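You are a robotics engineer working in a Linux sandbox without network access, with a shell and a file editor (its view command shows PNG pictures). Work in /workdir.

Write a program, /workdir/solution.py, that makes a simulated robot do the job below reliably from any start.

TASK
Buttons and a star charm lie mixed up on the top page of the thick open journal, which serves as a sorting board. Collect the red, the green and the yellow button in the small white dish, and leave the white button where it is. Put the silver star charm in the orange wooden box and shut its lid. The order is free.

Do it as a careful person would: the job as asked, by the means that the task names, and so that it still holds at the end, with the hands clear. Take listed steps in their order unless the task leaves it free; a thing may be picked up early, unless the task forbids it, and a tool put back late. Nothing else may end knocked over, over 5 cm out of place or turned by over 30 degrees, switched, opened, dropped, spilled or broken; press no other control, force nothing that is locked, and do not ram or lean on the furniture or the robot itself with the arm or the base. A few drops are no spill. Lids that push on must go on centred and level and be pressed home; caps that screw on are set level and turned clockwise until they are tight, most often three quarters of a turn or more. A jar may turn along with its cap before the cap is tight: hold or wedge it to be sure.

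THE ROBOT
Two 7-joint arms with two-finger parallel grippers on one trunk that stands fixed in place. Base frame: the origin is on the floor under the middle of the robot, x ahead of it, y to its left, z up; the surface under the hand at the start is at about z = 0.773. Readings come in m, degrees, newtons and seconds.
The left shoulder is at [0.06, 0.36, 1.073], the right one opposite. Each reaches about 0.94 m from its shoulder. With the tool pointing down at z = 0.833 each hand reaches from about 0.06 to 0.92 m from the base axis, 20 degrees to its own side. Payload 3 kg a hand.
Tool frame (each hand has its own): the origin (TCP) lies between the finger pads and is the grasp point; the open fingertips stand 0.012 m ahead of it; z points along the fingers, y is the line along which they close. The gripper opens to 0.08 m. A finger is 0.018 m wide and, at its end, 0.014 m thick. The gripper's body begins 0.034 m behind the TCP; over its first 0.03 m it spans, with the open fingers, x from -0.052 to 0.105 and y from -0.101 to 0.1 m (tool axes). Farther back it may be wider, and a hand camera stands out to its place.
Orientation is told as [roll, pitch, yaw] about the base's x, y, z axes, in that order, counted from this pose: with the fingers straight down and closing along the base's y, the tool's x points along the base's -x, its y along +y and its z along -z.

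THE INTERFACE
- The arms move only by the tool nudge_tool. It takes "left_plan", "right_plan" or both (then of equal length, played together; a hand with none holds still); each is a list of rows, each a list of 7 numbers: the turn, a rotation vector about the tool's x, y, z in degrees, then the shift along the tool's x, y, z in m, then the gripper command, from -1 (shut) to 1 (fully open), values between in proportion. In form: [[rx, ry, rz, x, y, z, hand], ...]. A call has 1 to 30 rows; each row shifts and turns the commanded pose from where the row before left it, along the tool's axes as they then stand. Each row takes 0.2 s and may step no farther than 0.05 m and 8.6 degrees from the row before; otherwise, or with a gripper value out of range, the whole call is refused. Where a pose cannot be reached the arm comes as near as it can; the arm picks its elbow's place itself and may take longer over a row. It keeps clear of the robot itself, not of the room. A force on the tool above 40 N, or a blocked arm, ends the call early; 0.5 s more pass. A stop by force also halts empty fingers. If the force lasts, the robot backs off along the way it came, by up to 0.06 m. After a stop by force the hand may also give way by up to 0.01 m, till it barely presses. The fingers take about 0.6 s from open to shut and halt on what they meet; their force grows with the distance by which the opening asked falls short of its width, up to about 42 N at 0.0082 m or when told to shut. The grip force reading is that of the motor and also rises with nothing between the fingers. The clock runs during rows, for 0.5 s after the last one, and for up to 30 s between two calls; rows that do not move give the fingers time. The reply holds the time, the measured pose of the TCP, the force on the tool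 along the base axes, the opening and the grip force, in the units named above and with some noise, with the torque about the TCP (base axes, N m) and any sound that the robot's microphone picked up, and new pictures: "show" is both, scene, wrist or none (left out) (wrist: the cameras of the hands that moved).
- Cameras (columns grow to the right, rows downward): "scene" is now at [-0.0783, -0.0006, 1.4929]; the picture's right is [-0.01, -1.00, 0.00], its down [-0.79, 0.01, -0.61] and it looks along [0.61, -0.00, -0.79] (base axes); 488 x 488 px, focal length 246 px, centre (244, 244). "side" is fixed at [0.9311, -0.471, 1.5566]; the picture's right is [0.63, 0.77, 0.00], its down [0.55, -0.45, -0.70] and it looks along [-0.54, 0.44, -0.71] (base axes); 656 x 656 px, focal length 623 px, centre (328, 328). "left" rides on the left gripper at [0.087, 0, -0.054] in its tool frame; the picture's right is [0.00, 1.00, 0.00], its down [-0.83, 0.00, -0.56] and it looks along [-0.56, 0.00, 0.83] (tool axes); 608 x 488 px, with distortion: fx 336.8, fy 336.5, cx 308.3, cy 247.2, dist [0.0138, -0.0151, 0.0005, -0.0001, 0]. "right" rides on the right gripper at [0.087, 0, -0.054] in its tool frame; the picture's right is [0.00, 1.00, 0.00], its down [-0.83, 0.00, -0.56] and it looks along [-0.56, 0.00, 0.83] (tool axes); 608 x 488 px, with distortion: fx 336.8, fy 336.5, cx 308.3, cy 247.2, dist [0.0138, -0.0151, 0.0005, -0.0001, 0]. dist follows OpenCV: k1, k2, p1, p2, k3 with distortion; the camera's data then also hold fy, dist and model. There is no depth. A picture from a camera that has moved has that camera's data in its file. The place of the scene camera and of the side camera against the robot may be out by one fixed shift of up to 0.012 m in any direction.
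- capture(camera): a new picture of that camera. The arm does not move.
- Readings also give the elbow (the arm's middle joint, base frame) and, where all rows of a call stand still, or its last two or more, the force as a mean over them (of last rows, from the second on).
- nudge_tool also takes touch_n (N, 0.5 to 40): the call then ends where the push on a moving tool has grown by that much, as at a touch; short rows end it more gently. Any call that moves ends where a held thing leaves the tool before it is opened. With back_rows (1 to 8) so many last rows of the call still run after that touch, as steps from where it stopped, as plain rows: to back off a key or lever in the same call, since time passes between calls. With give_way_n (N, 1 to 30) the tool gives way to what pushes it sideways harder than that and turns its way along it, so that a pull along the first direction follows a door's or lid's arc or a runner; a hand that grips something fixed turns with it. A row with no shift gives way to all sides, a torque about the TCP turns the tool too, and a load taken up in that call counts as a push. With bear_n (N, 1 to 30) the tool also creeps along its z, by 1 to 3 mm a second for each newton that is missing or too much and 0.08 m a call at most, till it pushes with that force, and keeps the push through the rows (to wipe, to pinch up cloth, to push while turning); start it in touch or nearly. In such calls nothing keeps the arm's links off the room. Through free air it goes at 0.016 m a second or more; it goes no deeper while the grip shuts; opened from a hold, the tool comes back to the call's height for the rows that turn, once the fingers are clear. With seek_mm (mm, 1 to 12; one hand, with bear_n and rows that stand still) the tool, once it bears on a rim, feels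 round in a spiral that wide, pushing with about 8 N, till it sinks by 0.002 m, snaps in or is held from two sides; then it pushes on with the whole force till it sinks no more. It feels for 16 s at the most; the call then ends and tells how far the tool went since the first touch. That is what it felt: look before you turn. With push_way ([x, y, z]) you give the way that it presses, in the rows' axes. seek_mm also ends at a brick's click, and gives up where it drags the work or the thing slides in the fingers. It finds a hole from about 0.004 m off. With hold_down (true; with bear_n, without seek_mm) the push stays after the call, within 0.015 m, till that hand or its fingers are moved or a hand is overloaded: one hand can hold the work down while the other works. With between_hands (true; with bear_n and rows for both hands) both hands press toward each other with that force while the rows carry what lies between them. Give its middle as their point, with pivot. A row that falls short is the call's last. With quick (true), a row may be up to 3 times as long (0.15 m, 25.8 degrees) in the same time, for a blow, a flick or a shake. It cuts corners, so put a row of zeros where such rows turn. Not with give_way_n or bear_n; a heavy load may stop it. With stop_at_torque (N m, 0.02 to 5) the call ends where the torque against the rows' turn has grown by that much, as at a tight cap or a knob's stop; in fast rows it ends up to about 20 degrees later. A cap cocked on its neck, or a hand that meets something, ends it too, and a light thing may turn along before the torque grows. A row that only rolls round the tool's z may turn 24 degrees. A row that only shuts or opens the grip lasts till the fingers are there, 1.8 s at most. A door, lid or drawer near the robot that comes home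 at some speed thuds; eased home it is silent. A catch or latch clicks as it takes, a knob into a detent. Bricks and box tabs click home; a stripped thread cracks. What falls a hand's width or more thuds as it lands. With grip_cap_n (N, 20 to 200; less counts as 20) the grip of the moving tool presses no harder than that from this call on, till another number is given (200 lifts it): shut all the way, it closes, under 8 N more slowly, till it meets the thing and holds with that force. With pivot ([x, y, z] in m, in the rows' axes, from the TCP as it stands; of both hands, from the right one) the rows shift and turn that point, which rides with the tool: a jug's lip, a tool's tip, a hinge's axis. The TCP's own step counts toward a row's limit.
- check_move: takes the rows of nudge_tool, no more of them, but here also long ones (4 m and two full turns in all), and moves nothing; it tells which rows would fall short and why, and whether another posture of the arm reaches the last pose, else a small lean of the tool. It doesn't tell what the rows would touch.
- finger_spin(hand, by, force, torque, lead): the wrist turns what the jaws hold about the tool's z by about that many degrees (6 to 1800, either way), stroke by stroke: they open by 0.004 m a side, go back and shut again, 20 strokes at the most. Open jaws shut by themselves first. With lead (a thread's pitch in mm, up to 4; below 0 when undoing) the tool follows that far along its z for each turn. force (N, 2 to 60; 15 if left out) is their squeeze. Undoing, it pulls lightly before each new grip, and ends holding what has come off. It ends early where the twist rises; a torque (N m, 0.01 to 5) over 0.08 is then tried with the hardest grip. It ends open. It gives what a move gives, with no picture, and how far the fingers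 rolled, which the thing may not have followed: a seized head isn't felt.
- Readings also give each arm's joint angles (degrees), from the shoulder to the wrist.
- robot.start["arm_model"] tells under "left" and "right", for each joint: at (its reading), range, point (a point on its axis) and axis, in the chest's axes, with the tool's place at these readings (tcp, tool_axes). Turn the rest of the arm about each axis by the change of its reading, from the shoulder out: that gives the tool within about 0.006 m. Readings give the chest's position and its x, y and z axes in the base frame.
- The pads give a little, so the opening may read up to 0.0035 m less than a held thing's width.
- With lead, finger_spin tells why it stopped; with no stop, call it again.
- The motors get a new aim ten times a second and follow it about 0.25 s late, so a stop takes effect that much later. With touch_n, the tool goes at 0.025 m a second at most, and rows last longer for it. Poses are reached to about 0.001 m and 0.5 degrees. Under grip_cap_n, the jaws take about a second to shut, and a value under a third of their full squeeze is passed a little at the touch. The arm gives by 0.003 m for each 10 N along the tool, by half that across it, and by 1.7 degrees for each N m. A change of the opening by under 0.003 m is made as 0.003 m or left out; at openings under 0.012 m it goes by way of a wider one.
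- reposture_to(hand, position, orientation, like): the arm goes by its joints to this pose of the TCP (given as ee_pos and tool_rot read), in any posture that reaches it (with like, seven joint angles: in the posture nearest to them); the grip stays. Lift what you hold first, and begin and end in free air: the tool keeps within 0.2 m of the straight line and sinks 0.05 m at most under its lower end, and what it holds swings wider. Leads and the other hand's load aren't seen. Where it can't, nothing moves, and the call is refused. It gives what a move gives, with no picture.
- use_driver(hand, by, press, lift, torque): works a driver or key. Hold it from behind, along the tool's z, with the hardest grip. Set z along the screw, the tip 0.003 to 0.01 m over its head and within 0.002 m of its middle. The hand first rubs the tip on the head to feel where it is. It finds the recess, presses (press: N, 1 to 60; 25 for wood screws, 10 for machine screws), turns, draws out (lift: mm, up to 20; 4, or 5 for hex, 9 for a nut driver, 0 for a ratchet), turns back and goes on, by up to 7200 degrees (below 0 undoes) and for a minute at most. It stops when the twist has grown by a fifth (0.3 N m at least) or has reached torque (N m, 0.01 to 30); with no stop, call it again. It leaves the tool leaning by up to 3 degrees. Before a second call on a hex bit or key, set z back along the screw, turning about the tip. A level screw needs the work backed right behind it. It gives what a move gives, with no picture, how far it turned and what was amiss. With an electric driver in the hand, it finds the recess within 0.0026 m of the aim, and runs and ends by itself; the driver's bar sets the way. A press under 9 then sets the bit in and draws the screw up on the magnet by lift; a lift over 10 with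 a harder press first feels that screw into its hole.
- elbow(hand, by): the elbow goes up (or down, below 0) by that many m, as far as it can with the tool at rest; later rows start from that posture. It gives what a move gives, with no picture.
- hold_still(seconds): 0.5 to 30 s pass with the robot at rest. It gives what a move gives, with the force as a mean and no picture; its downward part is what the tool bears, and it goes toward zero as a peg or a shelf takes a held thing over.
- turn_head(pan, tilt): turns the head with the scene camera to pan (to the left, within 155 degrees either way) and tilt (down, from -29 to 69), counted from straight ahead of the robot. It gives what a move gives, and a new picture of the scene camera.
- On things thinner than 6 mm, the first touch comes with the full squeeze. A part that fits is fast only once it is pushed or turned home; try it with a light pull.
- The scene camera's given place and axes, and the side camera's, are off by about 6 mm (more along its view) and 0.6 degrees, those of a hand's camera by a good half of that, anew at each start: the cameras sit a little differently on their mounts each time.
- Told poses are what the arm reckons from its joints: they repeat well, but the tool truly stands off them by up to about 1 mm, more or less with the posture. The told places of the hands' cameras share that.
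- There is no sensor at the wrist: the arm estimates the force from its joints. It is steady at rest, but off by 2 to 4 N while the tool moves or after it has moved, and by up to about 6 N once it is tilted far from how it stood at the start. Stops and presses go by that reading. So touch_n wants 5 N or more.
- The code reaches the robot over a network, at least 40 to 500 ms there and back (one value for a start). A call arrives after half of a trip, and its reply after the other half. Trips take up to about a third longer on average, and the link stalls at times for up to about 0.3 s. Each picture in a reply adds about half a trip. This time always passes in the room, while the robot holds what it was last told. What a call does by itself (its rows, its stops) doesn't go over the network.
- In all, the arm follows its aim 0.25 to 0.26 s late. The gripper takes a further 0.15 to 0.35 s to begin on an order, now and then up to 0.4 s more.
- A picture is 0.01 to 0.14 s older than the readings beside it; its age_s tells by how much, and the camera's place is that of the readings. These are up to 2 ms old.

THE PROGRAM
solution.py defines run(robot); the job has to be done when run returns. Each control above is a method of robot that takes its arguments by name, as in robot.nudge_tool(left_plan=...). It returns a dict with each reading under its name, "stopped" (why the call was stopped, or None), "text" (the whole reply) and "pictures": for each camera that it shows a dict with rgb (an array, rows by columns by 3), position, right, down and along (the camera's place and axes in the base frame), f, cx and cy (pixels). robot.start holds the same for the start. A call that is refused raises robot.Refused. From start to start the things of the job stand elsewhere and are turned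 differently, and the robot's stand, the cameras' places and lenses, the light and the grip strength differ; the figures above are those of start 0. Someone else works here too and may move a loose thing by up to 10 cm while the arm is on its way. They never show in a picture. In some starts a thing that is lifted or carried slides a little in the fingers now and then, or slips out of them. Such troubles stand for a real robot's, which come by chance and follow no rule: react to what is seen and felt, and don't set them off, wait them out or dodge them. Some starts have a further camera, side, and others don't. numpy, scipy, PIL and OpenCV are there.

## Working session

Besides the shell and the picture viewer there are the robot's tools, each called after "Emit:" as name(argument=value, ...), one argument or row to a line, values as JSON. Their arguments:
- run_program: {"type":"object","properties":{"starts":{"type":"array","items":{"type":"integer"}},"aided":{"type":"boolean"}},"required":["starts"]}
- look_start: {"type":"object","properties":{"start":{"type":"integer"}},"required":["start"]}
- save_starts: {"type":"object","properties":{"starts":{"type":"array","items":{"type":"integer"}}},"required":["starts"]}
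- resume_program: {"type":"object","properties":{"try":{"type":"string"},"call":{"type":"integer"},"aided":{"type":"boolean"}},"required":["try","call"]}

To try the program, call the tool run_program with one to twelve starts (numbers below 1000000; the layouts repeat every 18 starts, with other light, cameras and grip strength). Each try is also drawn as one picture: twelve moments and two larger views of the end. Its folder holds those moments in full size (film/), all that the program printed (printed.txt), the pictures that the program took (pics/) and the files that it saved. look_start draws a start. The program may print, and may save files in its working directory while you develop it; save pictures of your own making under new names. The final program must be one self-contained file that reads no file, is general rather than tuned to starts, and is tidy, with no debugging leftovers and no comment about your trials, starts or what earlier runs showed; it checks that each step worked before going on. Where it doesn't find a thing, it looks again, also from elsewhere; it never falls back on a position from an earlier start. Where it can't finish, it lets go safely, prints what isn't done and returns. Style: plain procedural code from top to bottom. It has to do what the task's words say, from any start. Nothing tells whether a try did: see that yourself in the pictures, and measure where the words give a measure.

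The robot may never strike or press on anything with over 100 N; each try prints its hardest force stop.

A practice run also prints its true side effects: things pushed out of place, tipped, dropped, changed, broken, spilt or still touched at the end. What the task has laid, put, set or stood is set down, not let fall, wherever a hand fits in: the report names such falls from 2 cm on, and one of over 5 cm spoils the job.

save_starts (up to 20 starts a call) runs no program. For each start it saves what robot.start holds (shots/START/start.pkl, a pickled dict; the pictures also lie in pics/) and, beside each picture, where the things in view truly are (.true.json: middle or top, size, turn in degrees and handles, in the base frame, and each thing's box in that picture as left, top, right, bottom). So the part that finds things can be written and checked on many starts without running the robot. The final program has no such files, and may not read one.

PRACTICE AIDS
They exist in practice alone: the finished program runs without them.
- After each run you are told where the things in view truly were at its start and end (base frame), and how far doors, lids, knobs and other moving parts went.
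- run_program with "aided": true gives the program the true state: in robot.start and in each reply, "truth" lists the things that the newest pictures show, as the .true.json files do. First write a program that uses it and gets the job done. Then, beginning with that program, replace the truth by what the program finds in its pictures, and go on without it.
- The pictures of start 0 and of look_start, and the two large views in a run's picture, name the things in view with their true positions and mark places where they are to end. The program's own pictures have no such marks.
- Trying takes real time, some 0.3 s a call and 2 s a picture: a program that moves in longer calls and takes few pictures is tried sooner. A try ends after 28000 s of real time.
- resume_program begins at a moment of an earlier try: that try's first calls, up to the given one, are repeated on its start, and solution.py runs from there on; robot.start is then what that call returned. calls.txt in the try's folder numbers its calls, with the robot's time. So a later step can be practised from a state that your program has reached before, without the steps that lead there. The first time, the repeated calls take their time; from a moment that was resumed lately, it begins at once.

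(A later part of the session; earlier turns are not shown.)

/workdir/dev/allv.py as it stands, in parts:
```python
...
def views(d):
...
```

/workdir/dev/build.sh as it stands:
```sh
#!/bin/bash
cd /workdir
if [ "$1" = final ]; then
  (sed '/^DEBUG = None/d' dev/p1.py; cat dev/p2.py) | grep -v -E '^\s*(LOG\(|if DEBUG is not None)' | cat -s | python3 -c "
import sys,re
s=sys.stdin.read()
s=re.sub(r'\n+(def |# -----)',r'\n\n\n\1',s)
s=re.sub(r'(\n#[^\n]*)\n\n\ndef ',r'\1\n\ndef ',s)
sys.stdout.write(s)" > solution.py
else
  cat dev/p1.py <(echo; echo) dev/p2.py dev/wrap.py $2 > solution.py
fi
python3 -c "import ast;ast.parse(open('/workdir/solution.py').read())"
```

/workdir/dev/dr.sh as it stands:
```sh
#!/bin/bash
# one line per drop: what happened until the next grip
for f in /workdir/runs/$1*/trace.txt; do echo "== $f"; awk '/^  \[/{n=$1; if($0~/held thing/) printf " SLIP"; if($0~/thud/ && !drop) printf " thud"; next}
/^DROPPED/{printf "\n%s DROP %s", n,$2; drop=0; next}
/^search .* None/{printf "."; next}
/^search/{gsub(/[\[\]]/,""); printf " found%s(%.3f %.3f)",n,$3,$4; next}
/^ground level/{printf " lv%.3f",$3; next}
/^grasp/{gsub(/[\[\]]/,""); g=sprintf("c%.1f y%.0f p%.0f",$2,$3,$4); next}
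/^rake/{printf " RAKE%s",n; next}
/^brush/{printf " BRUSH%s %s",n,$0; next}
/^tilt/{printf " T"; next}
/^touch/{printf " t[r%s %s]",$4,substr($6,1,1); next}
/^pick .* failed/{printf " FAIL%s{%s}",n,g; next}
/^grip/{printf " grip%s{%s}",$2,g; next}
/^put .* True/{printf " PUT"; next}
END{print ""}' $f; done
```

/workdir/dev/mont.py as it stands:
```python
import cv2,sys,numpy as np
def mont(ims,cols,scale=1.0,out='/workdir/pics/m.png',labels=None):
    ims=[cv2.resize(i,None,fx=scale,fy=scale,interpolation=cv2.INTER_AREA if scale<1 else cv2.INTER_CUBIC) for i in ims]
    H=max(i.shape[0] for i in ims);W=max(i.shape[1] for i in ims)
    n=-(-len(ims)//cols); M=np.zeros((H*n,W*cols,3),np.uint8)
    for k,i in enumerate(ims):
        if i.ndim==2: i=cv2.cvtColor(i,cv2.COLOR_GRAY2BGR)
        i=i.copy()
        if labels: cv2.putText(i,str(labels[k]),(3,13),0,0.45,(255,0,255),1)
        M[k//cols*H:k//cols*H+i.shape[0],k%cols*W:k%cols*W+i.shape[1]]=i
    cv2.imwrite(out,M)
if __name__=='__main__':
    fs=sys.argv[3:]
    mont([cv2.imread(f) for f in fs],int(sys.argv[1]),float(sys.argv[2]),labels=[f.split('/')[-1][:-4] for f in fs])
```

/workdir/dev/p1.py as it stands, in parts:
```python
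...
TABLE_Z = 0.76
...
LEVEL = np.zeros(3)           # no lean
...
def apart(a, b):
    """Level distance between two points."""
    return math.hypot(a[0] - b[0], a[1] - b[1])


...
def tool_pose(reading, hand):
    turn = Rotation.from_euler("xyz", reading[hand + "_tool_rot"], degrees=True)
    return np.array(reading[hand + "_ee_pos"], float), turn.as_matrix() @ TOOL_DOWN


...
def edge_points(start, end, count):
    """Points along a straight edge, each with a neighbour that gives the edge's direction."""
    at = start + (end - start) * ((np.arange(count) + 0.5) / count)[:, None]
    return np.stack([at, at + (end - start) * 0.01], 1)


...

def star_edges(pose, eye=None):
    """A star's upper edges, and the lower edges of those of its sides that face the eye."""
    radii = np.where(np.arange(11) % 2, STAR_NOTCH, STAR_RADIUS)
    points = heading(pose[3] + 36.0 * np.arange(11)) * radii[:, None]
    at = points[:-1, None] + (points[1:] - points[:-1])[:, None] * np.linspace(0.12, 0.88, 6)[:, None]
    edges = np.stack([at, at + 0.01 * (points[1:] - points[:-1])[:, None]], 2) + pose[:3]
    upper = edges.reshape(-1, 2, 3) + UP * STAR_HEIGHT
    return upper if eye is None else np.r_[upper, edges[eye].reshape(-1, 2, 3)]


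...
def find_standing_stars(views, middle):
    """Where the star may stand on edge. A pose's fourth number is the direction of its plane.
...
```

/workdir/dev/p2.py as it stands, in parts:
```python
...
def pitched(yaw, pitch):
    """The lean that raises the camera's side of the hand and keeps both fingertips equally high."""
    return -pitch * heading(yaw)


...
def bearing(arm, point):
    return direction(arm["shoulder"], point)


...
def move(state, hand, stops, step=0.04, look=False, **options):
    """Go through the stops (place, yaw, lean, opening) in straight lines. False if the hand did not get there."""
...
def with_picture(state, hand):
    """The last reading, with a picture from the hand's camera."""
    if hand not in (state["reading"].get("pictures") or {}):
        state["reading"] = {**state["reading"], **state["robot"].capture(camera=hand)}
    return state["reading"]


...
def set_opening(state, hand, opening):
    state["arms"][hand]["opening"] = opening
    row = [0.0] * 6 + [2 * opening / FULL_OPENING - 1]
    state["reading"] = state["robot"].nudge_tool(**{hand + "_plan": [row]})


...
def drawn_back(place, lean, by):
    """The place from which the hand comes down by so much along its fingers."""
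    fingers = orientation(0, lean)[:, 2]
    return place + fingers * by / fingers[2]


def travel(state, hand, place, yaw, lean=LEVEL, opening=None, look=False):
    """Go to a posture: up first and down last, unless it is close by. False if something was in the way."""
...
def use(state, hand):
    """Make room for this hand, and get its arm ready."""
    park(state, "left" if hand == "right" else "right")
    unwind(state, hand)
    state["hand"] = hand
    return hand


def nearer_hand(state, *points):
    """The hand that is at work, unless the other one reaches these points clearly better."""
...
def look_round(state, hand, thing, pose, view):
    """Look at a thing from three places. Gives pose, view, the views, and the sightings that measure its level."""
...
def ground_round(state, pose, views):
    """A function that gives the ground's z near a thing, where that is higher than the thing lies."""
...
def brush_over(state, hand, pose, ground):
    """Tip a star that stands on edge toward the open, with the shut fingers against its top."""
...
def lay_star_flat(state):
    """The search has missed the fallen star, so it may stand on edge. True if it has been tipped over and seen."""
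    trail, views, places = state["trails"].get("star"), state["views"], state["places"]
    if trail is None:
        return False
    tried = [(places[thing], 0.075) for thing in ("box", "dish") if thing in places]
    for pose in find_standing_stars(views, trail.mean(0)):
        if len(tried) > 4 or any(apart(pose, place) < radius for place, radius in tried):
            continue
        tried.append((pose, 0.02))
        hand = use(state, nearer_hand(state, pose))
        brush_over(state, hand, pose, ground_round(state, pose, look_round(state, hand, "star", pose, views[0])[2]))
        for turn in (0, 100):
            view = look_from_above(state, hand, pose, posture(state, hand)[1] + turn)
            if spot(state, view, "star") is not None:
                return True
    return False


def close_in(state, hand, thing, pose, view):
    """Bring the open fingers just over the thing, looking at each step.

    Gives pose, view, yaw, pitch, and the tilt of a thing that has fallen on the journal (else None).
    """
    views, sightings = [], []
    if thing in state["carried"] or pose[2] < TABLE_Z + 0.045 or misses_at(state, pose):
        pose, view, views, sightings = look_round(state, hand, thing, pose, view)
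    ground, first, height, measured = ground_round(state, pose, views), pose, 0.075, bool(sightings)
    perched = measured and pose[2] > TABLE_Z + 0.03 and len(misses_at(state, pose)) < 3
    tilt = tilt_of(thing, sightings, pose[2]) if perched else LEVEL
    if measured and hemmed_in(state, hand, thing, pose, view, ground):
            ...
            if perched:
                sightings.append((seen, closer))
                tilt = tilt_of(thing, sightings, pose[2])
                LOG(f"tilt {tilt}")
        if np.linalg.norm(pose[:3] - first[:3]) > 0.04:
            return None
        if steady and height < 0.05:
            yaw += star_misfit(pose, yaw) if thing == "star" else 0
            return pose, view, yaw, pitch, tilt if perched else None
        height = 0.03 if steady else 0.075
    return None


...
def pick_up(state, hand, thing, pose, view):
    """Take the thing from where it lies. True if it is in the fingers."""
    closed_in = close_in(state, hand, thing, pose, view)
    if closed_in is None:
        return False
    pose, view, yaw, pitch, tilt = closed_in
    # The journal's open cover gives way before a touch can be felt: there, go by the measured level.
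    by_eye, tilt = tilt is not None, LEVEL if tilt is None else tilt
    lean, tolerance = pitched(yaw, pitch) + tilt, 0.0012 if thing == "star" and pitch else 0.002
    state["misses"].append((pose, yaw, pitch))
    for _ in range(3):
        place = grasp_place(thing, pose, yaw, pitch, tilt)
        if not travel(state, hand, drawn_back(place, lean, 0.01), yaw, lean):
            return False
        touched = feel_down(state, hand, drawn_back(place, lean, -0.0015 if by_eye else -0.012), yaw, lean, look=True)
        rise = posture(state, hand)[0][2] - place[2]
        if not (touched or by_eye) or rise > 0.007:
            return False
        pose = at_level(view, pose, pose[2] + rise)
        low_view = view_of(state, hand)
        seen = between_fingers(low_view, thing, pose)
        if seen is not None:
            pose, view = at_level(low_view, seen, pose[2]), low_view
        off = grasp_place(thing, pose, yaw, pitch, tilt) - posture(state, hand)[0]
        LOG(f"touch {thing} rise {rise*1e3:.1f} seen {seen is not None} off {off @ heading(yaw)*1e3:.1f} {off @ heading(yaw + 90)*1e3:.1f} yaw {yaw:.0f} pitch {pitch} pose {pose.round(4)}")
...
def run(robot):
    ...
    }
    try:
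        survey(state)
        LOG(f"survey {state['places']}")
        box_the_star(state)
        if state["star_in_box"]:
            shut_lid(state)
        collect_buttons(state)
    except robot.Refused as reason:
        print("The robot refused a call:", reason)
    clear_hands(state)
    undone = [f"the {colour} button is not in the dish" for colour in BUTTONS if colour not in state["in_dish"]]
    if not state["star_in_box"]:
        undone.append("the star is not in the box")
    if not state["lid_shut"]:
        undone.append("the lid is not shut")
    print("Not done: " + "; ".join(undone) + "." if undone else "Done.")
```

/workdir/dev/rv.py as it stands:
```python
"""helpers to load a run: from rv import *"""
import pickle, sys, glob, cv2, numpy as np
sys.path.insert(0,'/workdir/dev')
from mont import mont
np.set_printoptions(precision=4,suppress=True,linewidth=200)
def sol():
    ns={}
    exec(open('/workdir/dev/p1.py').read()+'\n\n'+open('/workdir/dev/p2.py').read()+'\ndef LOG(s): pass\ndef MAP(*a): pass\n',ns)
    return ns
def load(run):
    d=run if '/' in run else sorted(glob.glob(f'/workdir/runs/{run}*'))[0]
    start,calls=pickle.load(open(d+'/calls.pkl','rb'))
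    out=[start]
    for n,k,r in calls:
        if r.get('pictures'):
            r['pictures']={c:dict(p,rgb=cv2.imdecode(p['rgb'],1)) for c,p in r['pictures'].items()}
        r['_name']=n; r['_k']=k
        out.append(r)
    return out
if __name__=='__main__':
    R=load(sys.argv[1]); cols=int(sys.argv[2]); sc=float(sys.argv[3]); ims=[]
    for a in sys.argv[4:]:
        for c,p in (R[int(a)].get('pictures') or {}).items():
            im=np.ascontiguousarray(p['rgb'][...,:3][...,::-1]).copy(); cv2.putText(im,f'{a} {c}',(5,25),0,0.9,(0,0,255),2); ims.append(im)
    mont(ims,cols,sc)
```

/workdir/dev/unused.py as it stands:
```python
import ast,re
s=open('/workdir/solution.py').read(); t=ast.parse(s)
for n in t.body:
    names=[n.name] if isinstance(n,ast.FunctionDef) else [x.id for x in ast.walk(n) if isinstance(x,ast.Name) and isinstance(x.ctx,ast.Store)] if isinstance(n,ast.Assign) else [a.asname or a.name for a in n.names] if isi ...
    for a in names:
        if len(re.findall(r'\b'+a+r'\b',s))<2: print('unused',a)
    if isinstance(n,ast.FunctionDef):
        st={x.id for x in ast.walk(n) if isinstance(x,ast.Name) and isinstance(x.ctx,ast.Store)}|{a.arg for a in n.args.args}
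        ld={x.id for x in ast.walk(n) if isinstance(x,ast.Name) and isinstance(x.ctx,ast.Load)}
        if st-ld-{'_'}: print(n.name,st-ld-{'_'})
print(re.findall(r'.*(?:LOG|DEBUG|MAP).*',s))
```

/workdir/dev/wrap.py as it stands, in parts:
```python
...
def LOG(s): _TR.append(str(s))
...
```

```bash
cd /workdir; cat > dev/stand.py <<'E'


# ---- dev: stand things on edge
ATTEMPTS=12
_carry=carry
def collect_buttons(state): pass
def shut_lid(state): pass
def carry(state, hand, thing, pose, view, put):
    n=state.setdefault('_n',0)
    def dropper(state,hand):
        state['_n']+=1
        arm=state['arms'][hand]; t=np.array(TARGET); b=bearing(arm,t); hi=np.r_[t,0.93]; ln=pitched(b,PITCH[n%len(PITCH)])
        travel(state,hand,np.r_[t,1.0],b)
        ok=move(state,hand,[(hi,b,ln,0.0)])
        LOG(f"staged {ok} {state['reading'][hand+'_joint angles']} {state['reading'][hand+'_elbow']}")
        ok=move(state,hand,[(np.r_[t,TABLE_Z+.058],b,ln,0.0)],step=.005,touch_n=12)
        p=tool_pose(state['reading'],hand)[0]
        set_opening(state,hand,0.03)
        move(state,hand,[(hi,b,ln,0.03),(np.r_[t,1.0],b,LEVEL,0.03)]); set_opening(state,hand,0.0)
        tr=[(x['name'],x.get('centre')) for x in with_picture(state,hand).get('truth',[]) if 'star charm' in x['name'] and apart(x['centre'],t)<.12]
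        LOG(f'DROPPED {thing} at {p} {ok} {tr}')
        if tr and tr[0][1][2]>.766: state['_n']=99
        return False
    return _carry(state,hand,thing,pose,view,dropper if n<6 else put)
TARGET=(.35,.14); PITCH=(89,86,88,84)
E
dev/build.sh dev dev/stand.py
```

```text
(no output)
```

Emit:
run_program(
  starts=[54016],
  aided=true,
)

```text
start 54016: the program ran to its end; ended at 421 s after 101 calls; force stops 0; side effects: none; picture: runs/034_start54016/film.png
truly, at the start (base frame, m): star charm middle [0.72, 0.038, 0.824], turned -90.0 degrees; wooden trinket box middle [0.422, 0.343, 0.774], turned 81.0 degrees; trinket box lid middle [0.373, 0.351, 0.821], turned to 110.0 degrees (shut 0.0, open 110.0); button middle [0.717, -0.024, 0.824], turned -90.0 degrees; trinket dish middle [0.386, -0.088, 0.773], turned -8.0 degrees; button middle [0.774, -0.008, 0.824], turned -90.0 degrees; button middle [0.832, 0.008, 0.824], turned -90.0 degrees; eraser middle [0.62, 0.4, 0.766], turned -70.0 degrees; bone folder middle [0.65, -0.57, 0.776], turned -78.0 degrees; star charm middle [0.434, 0.371, 0.765], turned 130.0 degrees; blank hang tag middle [0.635, 0.53, 0.761], turned -88.0 degrees; blank hang tag middle [0.715, 0.53, 0.761], turned -94.0 degrees; kelp sticker middle [0.643, -0.354, 0.774], its own corners [[0.629, -0.325, 0.774], [0.629, -0.382, 0.774], [0.657, -0.382, 0.774], [0.657, -0.325, 0.774]], 100% lying open; fair winds sticker middle [0.676, -0.354, 0.774], its own corners [[0.664, -0.325, 0.774], [0.664, -0.382, 0.774], [0.688, -0.382, 0.774], [0.688, -0.325, 0.774]], 100% lying open; blank hang tag middle [0.79, 0.53, 0.761], turned -87.0 degrees; glue bottle middle [0.762, -0.41, 0.858], turned 162.0 degrees
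truly, at the end (base frame, m): star charm middle [0.434, 0.342, 0.765], turned -172.0 degrees; wooden trinket box middle [0.422, 0.343, 0.774], turned 81.0 degrees; trinket box lid middle [0.373, 0.351, 0.821], turned to 110.0 degrees (shut 0.0, open 110.0); button middle [0.717, -0.024, 0.824], turned -90.0 degrees; trinket dish middle [0.386, -0.088, 0.773], turned -8.0 degrees; button middle [0.775, -0.008, 0.824], turned -90.0 degrees; button middle [0.832, 0.008, 0.824], turned -90.0 degrees; star charm middle [0.434, 0.371, 0.765], turned 130.0 degrees; star charm middle [0.425, 0.314, 0.765], turned 90.0 degrees; eraser middle [0.62, 0.4, 0.766], turned -70.0 degrees; blank hang tag middle [0.635, 0.53, 0.761], turned -88.0 degrees; glue cap middle [0.762, -0.41, 0.935], turned 162.0 degrees; bone folder middle [0.65, -0.57, 0.776], turned -78.0 degrees; kelp sticker middle [0.643, -0.354, 0.774], its own corners [[0.629, -0.325, 0.774], [0.629, -0.382, 0.774], [0.657, -0.382, 0.774], [0.657, -0.325, 0.774]], 100% lying open; fair winds sticker middle [0.676, -0.354, 0.774], its own corners [[0.664, -0.325, 0.774], [0.664, -0.382, 0.774], [0.688, -0.382, 0.774], [0.688, -0.325, 0.774]], 100% lying open
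truly, parts that move: trinket box lid turns from 0 (shut) to 110 (open) degrees: 110 at the start, 110 to 110 on the way, 110 at the end; journal cover turns from 0 (shut) to 190 (open) degrees: 190 at the start, 190 to 190 on the way, 190 at the end; first journal insert turns from 0 (shut) to 180 (open) degrees: -0 at the start, -0 to -0 on the way, -0 at the end; second journal insert turns from 0 (shut) to 175 (open) degrees: -0 at the start, -0 to -0 on the way, -0 at the end; third journal insert turns from 0 (shut) to 160 (open) degrees: -0 at the start, -0 to -0 on the way, -0 at the end
Not done: the red button is not in the dish; the green button is not in the dish; the yellow button is not in the dish; the lid is not shut.
```

```bash
cd /workdir; grep 'staged\|DROPPED' runs/034*/trace.txt | cut -c1-200; dev/dr.sh 034
```

```text
staged True [12.1, 42.9, 27.6, 101.8, -5.5, 128.8, 14.9] [0.315, 0.266, 1.2549]
DROPPED star at [0.3503 0.1407 0.8173] True [('star charm', [0.357, 0.167, 0.77])]
== /workdir/runs/034_start54016/trace.txt
 found[4](0.720 0.037) t[r-0.4 T] grip0.0204{c0.8 y-72 p0}
[18] DROP star............................ lv0.000 BRUSH[74] brush [ 0.357   0.1681  0.76   50.    ] [  0.3272 -18.3603  24.    ] found[80](0.365 0.161) lv0.758 t[r2.2 T] grip0.0204{c3.1 y-127 p0} PUT
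```

```bash
cd /workdir; cp dev/p1.py dev/p1_v8.py; cp dev/p2.py dev/p2_v8.py; grep -n '^  \[7[1-9]\]\|^  \[8[0-2]\]' runs/034*/trace.txt | cut -c1-130; cd dev; python3 rv.py 034_start54016 3 0.6 72 74 79 80 85 86 2>&1 | tail -3
```

```text
151:  [71] nudge right n29 t311.1 [0.7059, -0.308, 0.9802] [-0.2, 0.2, 99.6] w0.0361 PIC  
154:  [72] nudge right n20 t324.2 [0.4255, 0.1452, 0.9813] [0.4, 12.1, -16.4] w0.0361 PIC  
155:  [73] nudge right n4 t325.6 [0.3791, 0.1293, 0.9801] [0.0, 11.8, -16.4] w0.0361 PIC  
156:  [74] nudge right n4 t327.0 [0.3937, 0.1847, 0.9796] [-0.4, 12.1, -16.9] w0.0361 PIC  
163:  [75] nudge right n3 t334.6 [0.3731, 0.1634, 0.89] [0.5, 24.0, -18.1] w0.0   
164:  [76] nudge right n22 t339.6 [0.3316, 0.1768, 0.7924] [0.0, 24.0, -18.4] w0.0   
165:  [77] nudge right n15 t343.2 [0.3597, 0.1671, 0.7917] [-0.1, 24.0, -18.4] w0.0   
166:  [78] nudge right n6 t344.9 [0.37, 0.1638, 0.8172] [0.0, 24.0, -18.4] w0.0   
167:  [79] nudge right n8 t347.1 [0.3573, 0.1686, 0.9801] [-0.2, 0.3, -18.6] w0.0359 PIC  
169:  [80] nudge right n3 t350.1 [0.3654, 0.1606, 0.9795] [0.1, -0.1, -18.6] w0.0359 PIC  
173:  [81] nudge right n1 t354.4 [0.3654, 0.1607, 0.9797] [0.1, -0.1, -18.6] w0.0359   
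174:  [82] nudge right n17 t358.6 [0.3717, -0.4799, 1.0757] [0.1, -0.2, 0.0] w0.0359   
```

View /workdir/pics/m.png

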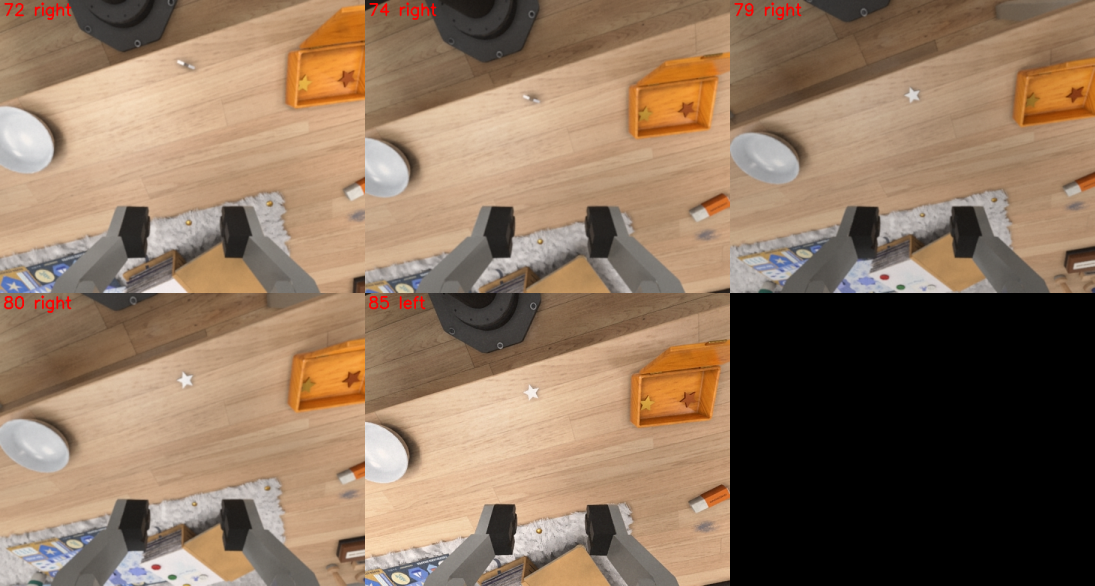

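```bash
cd /workdir; dev/build.sh final; wc -l solution.py; awk 'length>120{print FILENAME":"NR": "length": "$0}' solution.py; python3 dev/unused.py; grep -n 'LOG\|DEBUG\|MAP\|truth\|open(\|pickle' solution.py; python3 -m pyflakes solution.py 2>&1 | head; grep -n '#' solution.py | grep -v -- '-----' | cut -c1-170
```

```text
1558 solution.py
solution.py:461: 122:     edges = [edge_points(a * inner * along + b * side, a * outer * along + b * side, 8) for a in (1, -1) for b in (1, -1)]
[]
python3.13: No module named pyflakes
10:# Sizes in metres, angles in degrees.
14:PILE_HEIGHT = 0.07            # small things may lie up to this far above the table
21:# Lowest hue, highest hue and least saturation.
29:STAR_SURE, STAR_MAYBE = 0.43, 0.17     # scores
33:LEVEL = np.zeros(3)           # no lean
34:FINGERTIP = 0.012             # how far the fingertips stand ahead of the TCP
35:CAMERA_PLACE = np.array([0.087, 0.0, -0.054])     # in the tool frame
37:OPENING = 0.036               # leaves room on both sides of a button or the star
39:FOLDED = 0.187                # the wrist comes no nearer to the shoulder
40:ROOMY = 0.31                  # from this far out, an upright hand leaves the elbow some play
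41:HIGH_Z = TABLE_Z + 0.22       # the TCP is above everything that stands on the table
214:        # The third step runs along the line of sight, so that it changes only the apparent size.
332:# Each finder gives a list of poses, best first. A pose begins with the middle of the thing's underside.
346:    edges = circle_edges(pose[:3], BUTTON_RADIUS - pixel, 40)     # the colour fades a pixel short of the rim
377:        # At a flat angle, the ends of other things of that colour look much like buttons.
415:    printed = on_blue and 20 < hue < 100 and saturation > 0.035     # a cream star on a blue sticker
695:# A hand's posture: place of the TCP, yaw, and lean (a level vector, in degrees, toward which the fingers point).
960:        # A faint outline will do where it has the place and the turn that the star was seen to have.
964:        # The box holds stars of other metals.
981:        # Away from the page, tall things may stand.
1230:        steady = True     # a thing whose level was measured may be hidden or hard to see from here
1261:    # The journal's open cover gives way before a touch can be felt: there, go by the measured level.
1531:        "hand": None,             # the hand at work
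1532:        "places": {},             # where each thing was last seen
1533:        "page": np.r_[np.mean(WORK_AREA, 1), TABLE_Z],     # the table's middle, till the buttons are seen
1534:        "carried": set(),         # things that have left their first place
1535:        "trails": {},             # the way back from where a thing left the fingers
1536:        "hunches": [],            # faint stars that have been followed in this search
1537:        "views": [],              # what this search for the star has seen
1538:        "misses": [],             # grasps that failed
1539:        "raked": [],              # places from which something has been raked
```

```bash
cd /workdir; python3 - <<'E'
def sub(f,a,b):
    s=open(f).read(); assert s.count(a)==1,(a,s.count(a)); open(f,'w').write(s.replace(a,b))
p1,p2='dev/p1.py','dev/p2.py'
sub(p1,'''    edges = [edge_points(a * inner * along + b * side, a * outer * along + b * side, 8) for a in (1, -1) for b in (1, -1)]
''','''    edges = [edge_points(a * inner * along + b * side, a * outer * along + b * side, 8)
             for a in (1, -1) for b in (1, -1)]
''')
sub(p1,'''def star_edges(pose, eye=None):
    """A star's upper edges, and the lower edges of those of its sides that face the eye."""''','''def star_edges(pose, facing=None):
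    """A star's upper edges, and the lower edges of those of its sides that face the camera."""''')
sub(p1,'''upper if eye is None else np.r_[upper, edges[eye].reshape(-1, 2, 3)]''','''upper if facing is None else np.r_[upper, edges[facing].reshape(-1, 2, 3)]''')
sub(p2,'''    Gives pose, view, yaw, pitch, and the tilt of a thing that has fallen on the journal (else None).''',
'''    Gives pose, view, yaw, pitch, the thing's tilt, and whether it has fallen onto something high; or None.''')
sub(p2,'''            return pose, view, yaw, pitch, tilt if perched else None''','''            return pose, view, yaw, pitch, tilt, perched''')
sub(p2,'''    pose, view, yaw, pitch, tilt = closed_in
    # The journal's open cover gives way before a touch can be felt: there, go by the measured level.
    by_eye, tilt = tilt is not None, LEVEL if tilt is None else tilt
    lean,''','''    pose, view, yaw, pitch, tilt, perched = closed_in
    # The journal's open cover gives way before a touch can be felt: up there, go by the measured level.
    depth = 0.0015 if perched else 0.012
    lean,''')
sub(p2,'''drawn_back(place, lean, -0.0015 if by_eye else -0.012), yaw''','''drawn_back(place, lean, -depth), yaw''')
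sub(p2,'''if not (touched or by_eye) or''','''if not (touched or perched) or''')
sub(p2,'''    tried = [(places[thing], 0.075) for thing in ("box", "dish") if thing in places]
    for pose in find_standing_stars(views, trail.mean(0)):
        if len(tried) > 4 or any(apart(pose, place) < radius for place, radius in tried):
            continue
        tried.append((pose, 0.02))
        hand = use(state, nearer_hand(state, pose))
        brush_over(state, hand, pose, ground_round(state, pose, look_round(state, hand, "star", pose, views[0])[2]))
''','''    vessels, likeliest = [places[thing] for thing in ("box", "dish") if thing in places], []
    for pose in find_standing_stars(views, trail.mean(0)):
        if all(apart(pose, other) > 0.075 for other in vessels) and all(apart(pose, p) > 0.02 for p in likeliest):
            likeliest.append(pose)
    for pose in likeliest[:3]:
        hand = use(state, nearer_hand(state, pose))
        _, _, closer_views, _ = look_round(state, hand, "star", pose, views[0])
        brush_over(state, hand, pose, ground_round(state, pose, closer_views))
''')
sub(p2,'''    except robot.Refused as reason:
        print("The robot refused a call:", reason)
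''','''    except (robot.Refused, ValueError, cv2.error) as reason:
        print("The work has to stop:", reason)
''')
E
dev/build.sh final; awk 'length>120{print FILENAME":"NR": "length}' solution.py; python3 dev/unused.py; md5sum solution.py
```

```text
[]
951f7bacf9c53b8d451e6d41b7e56b78  solution.py
```

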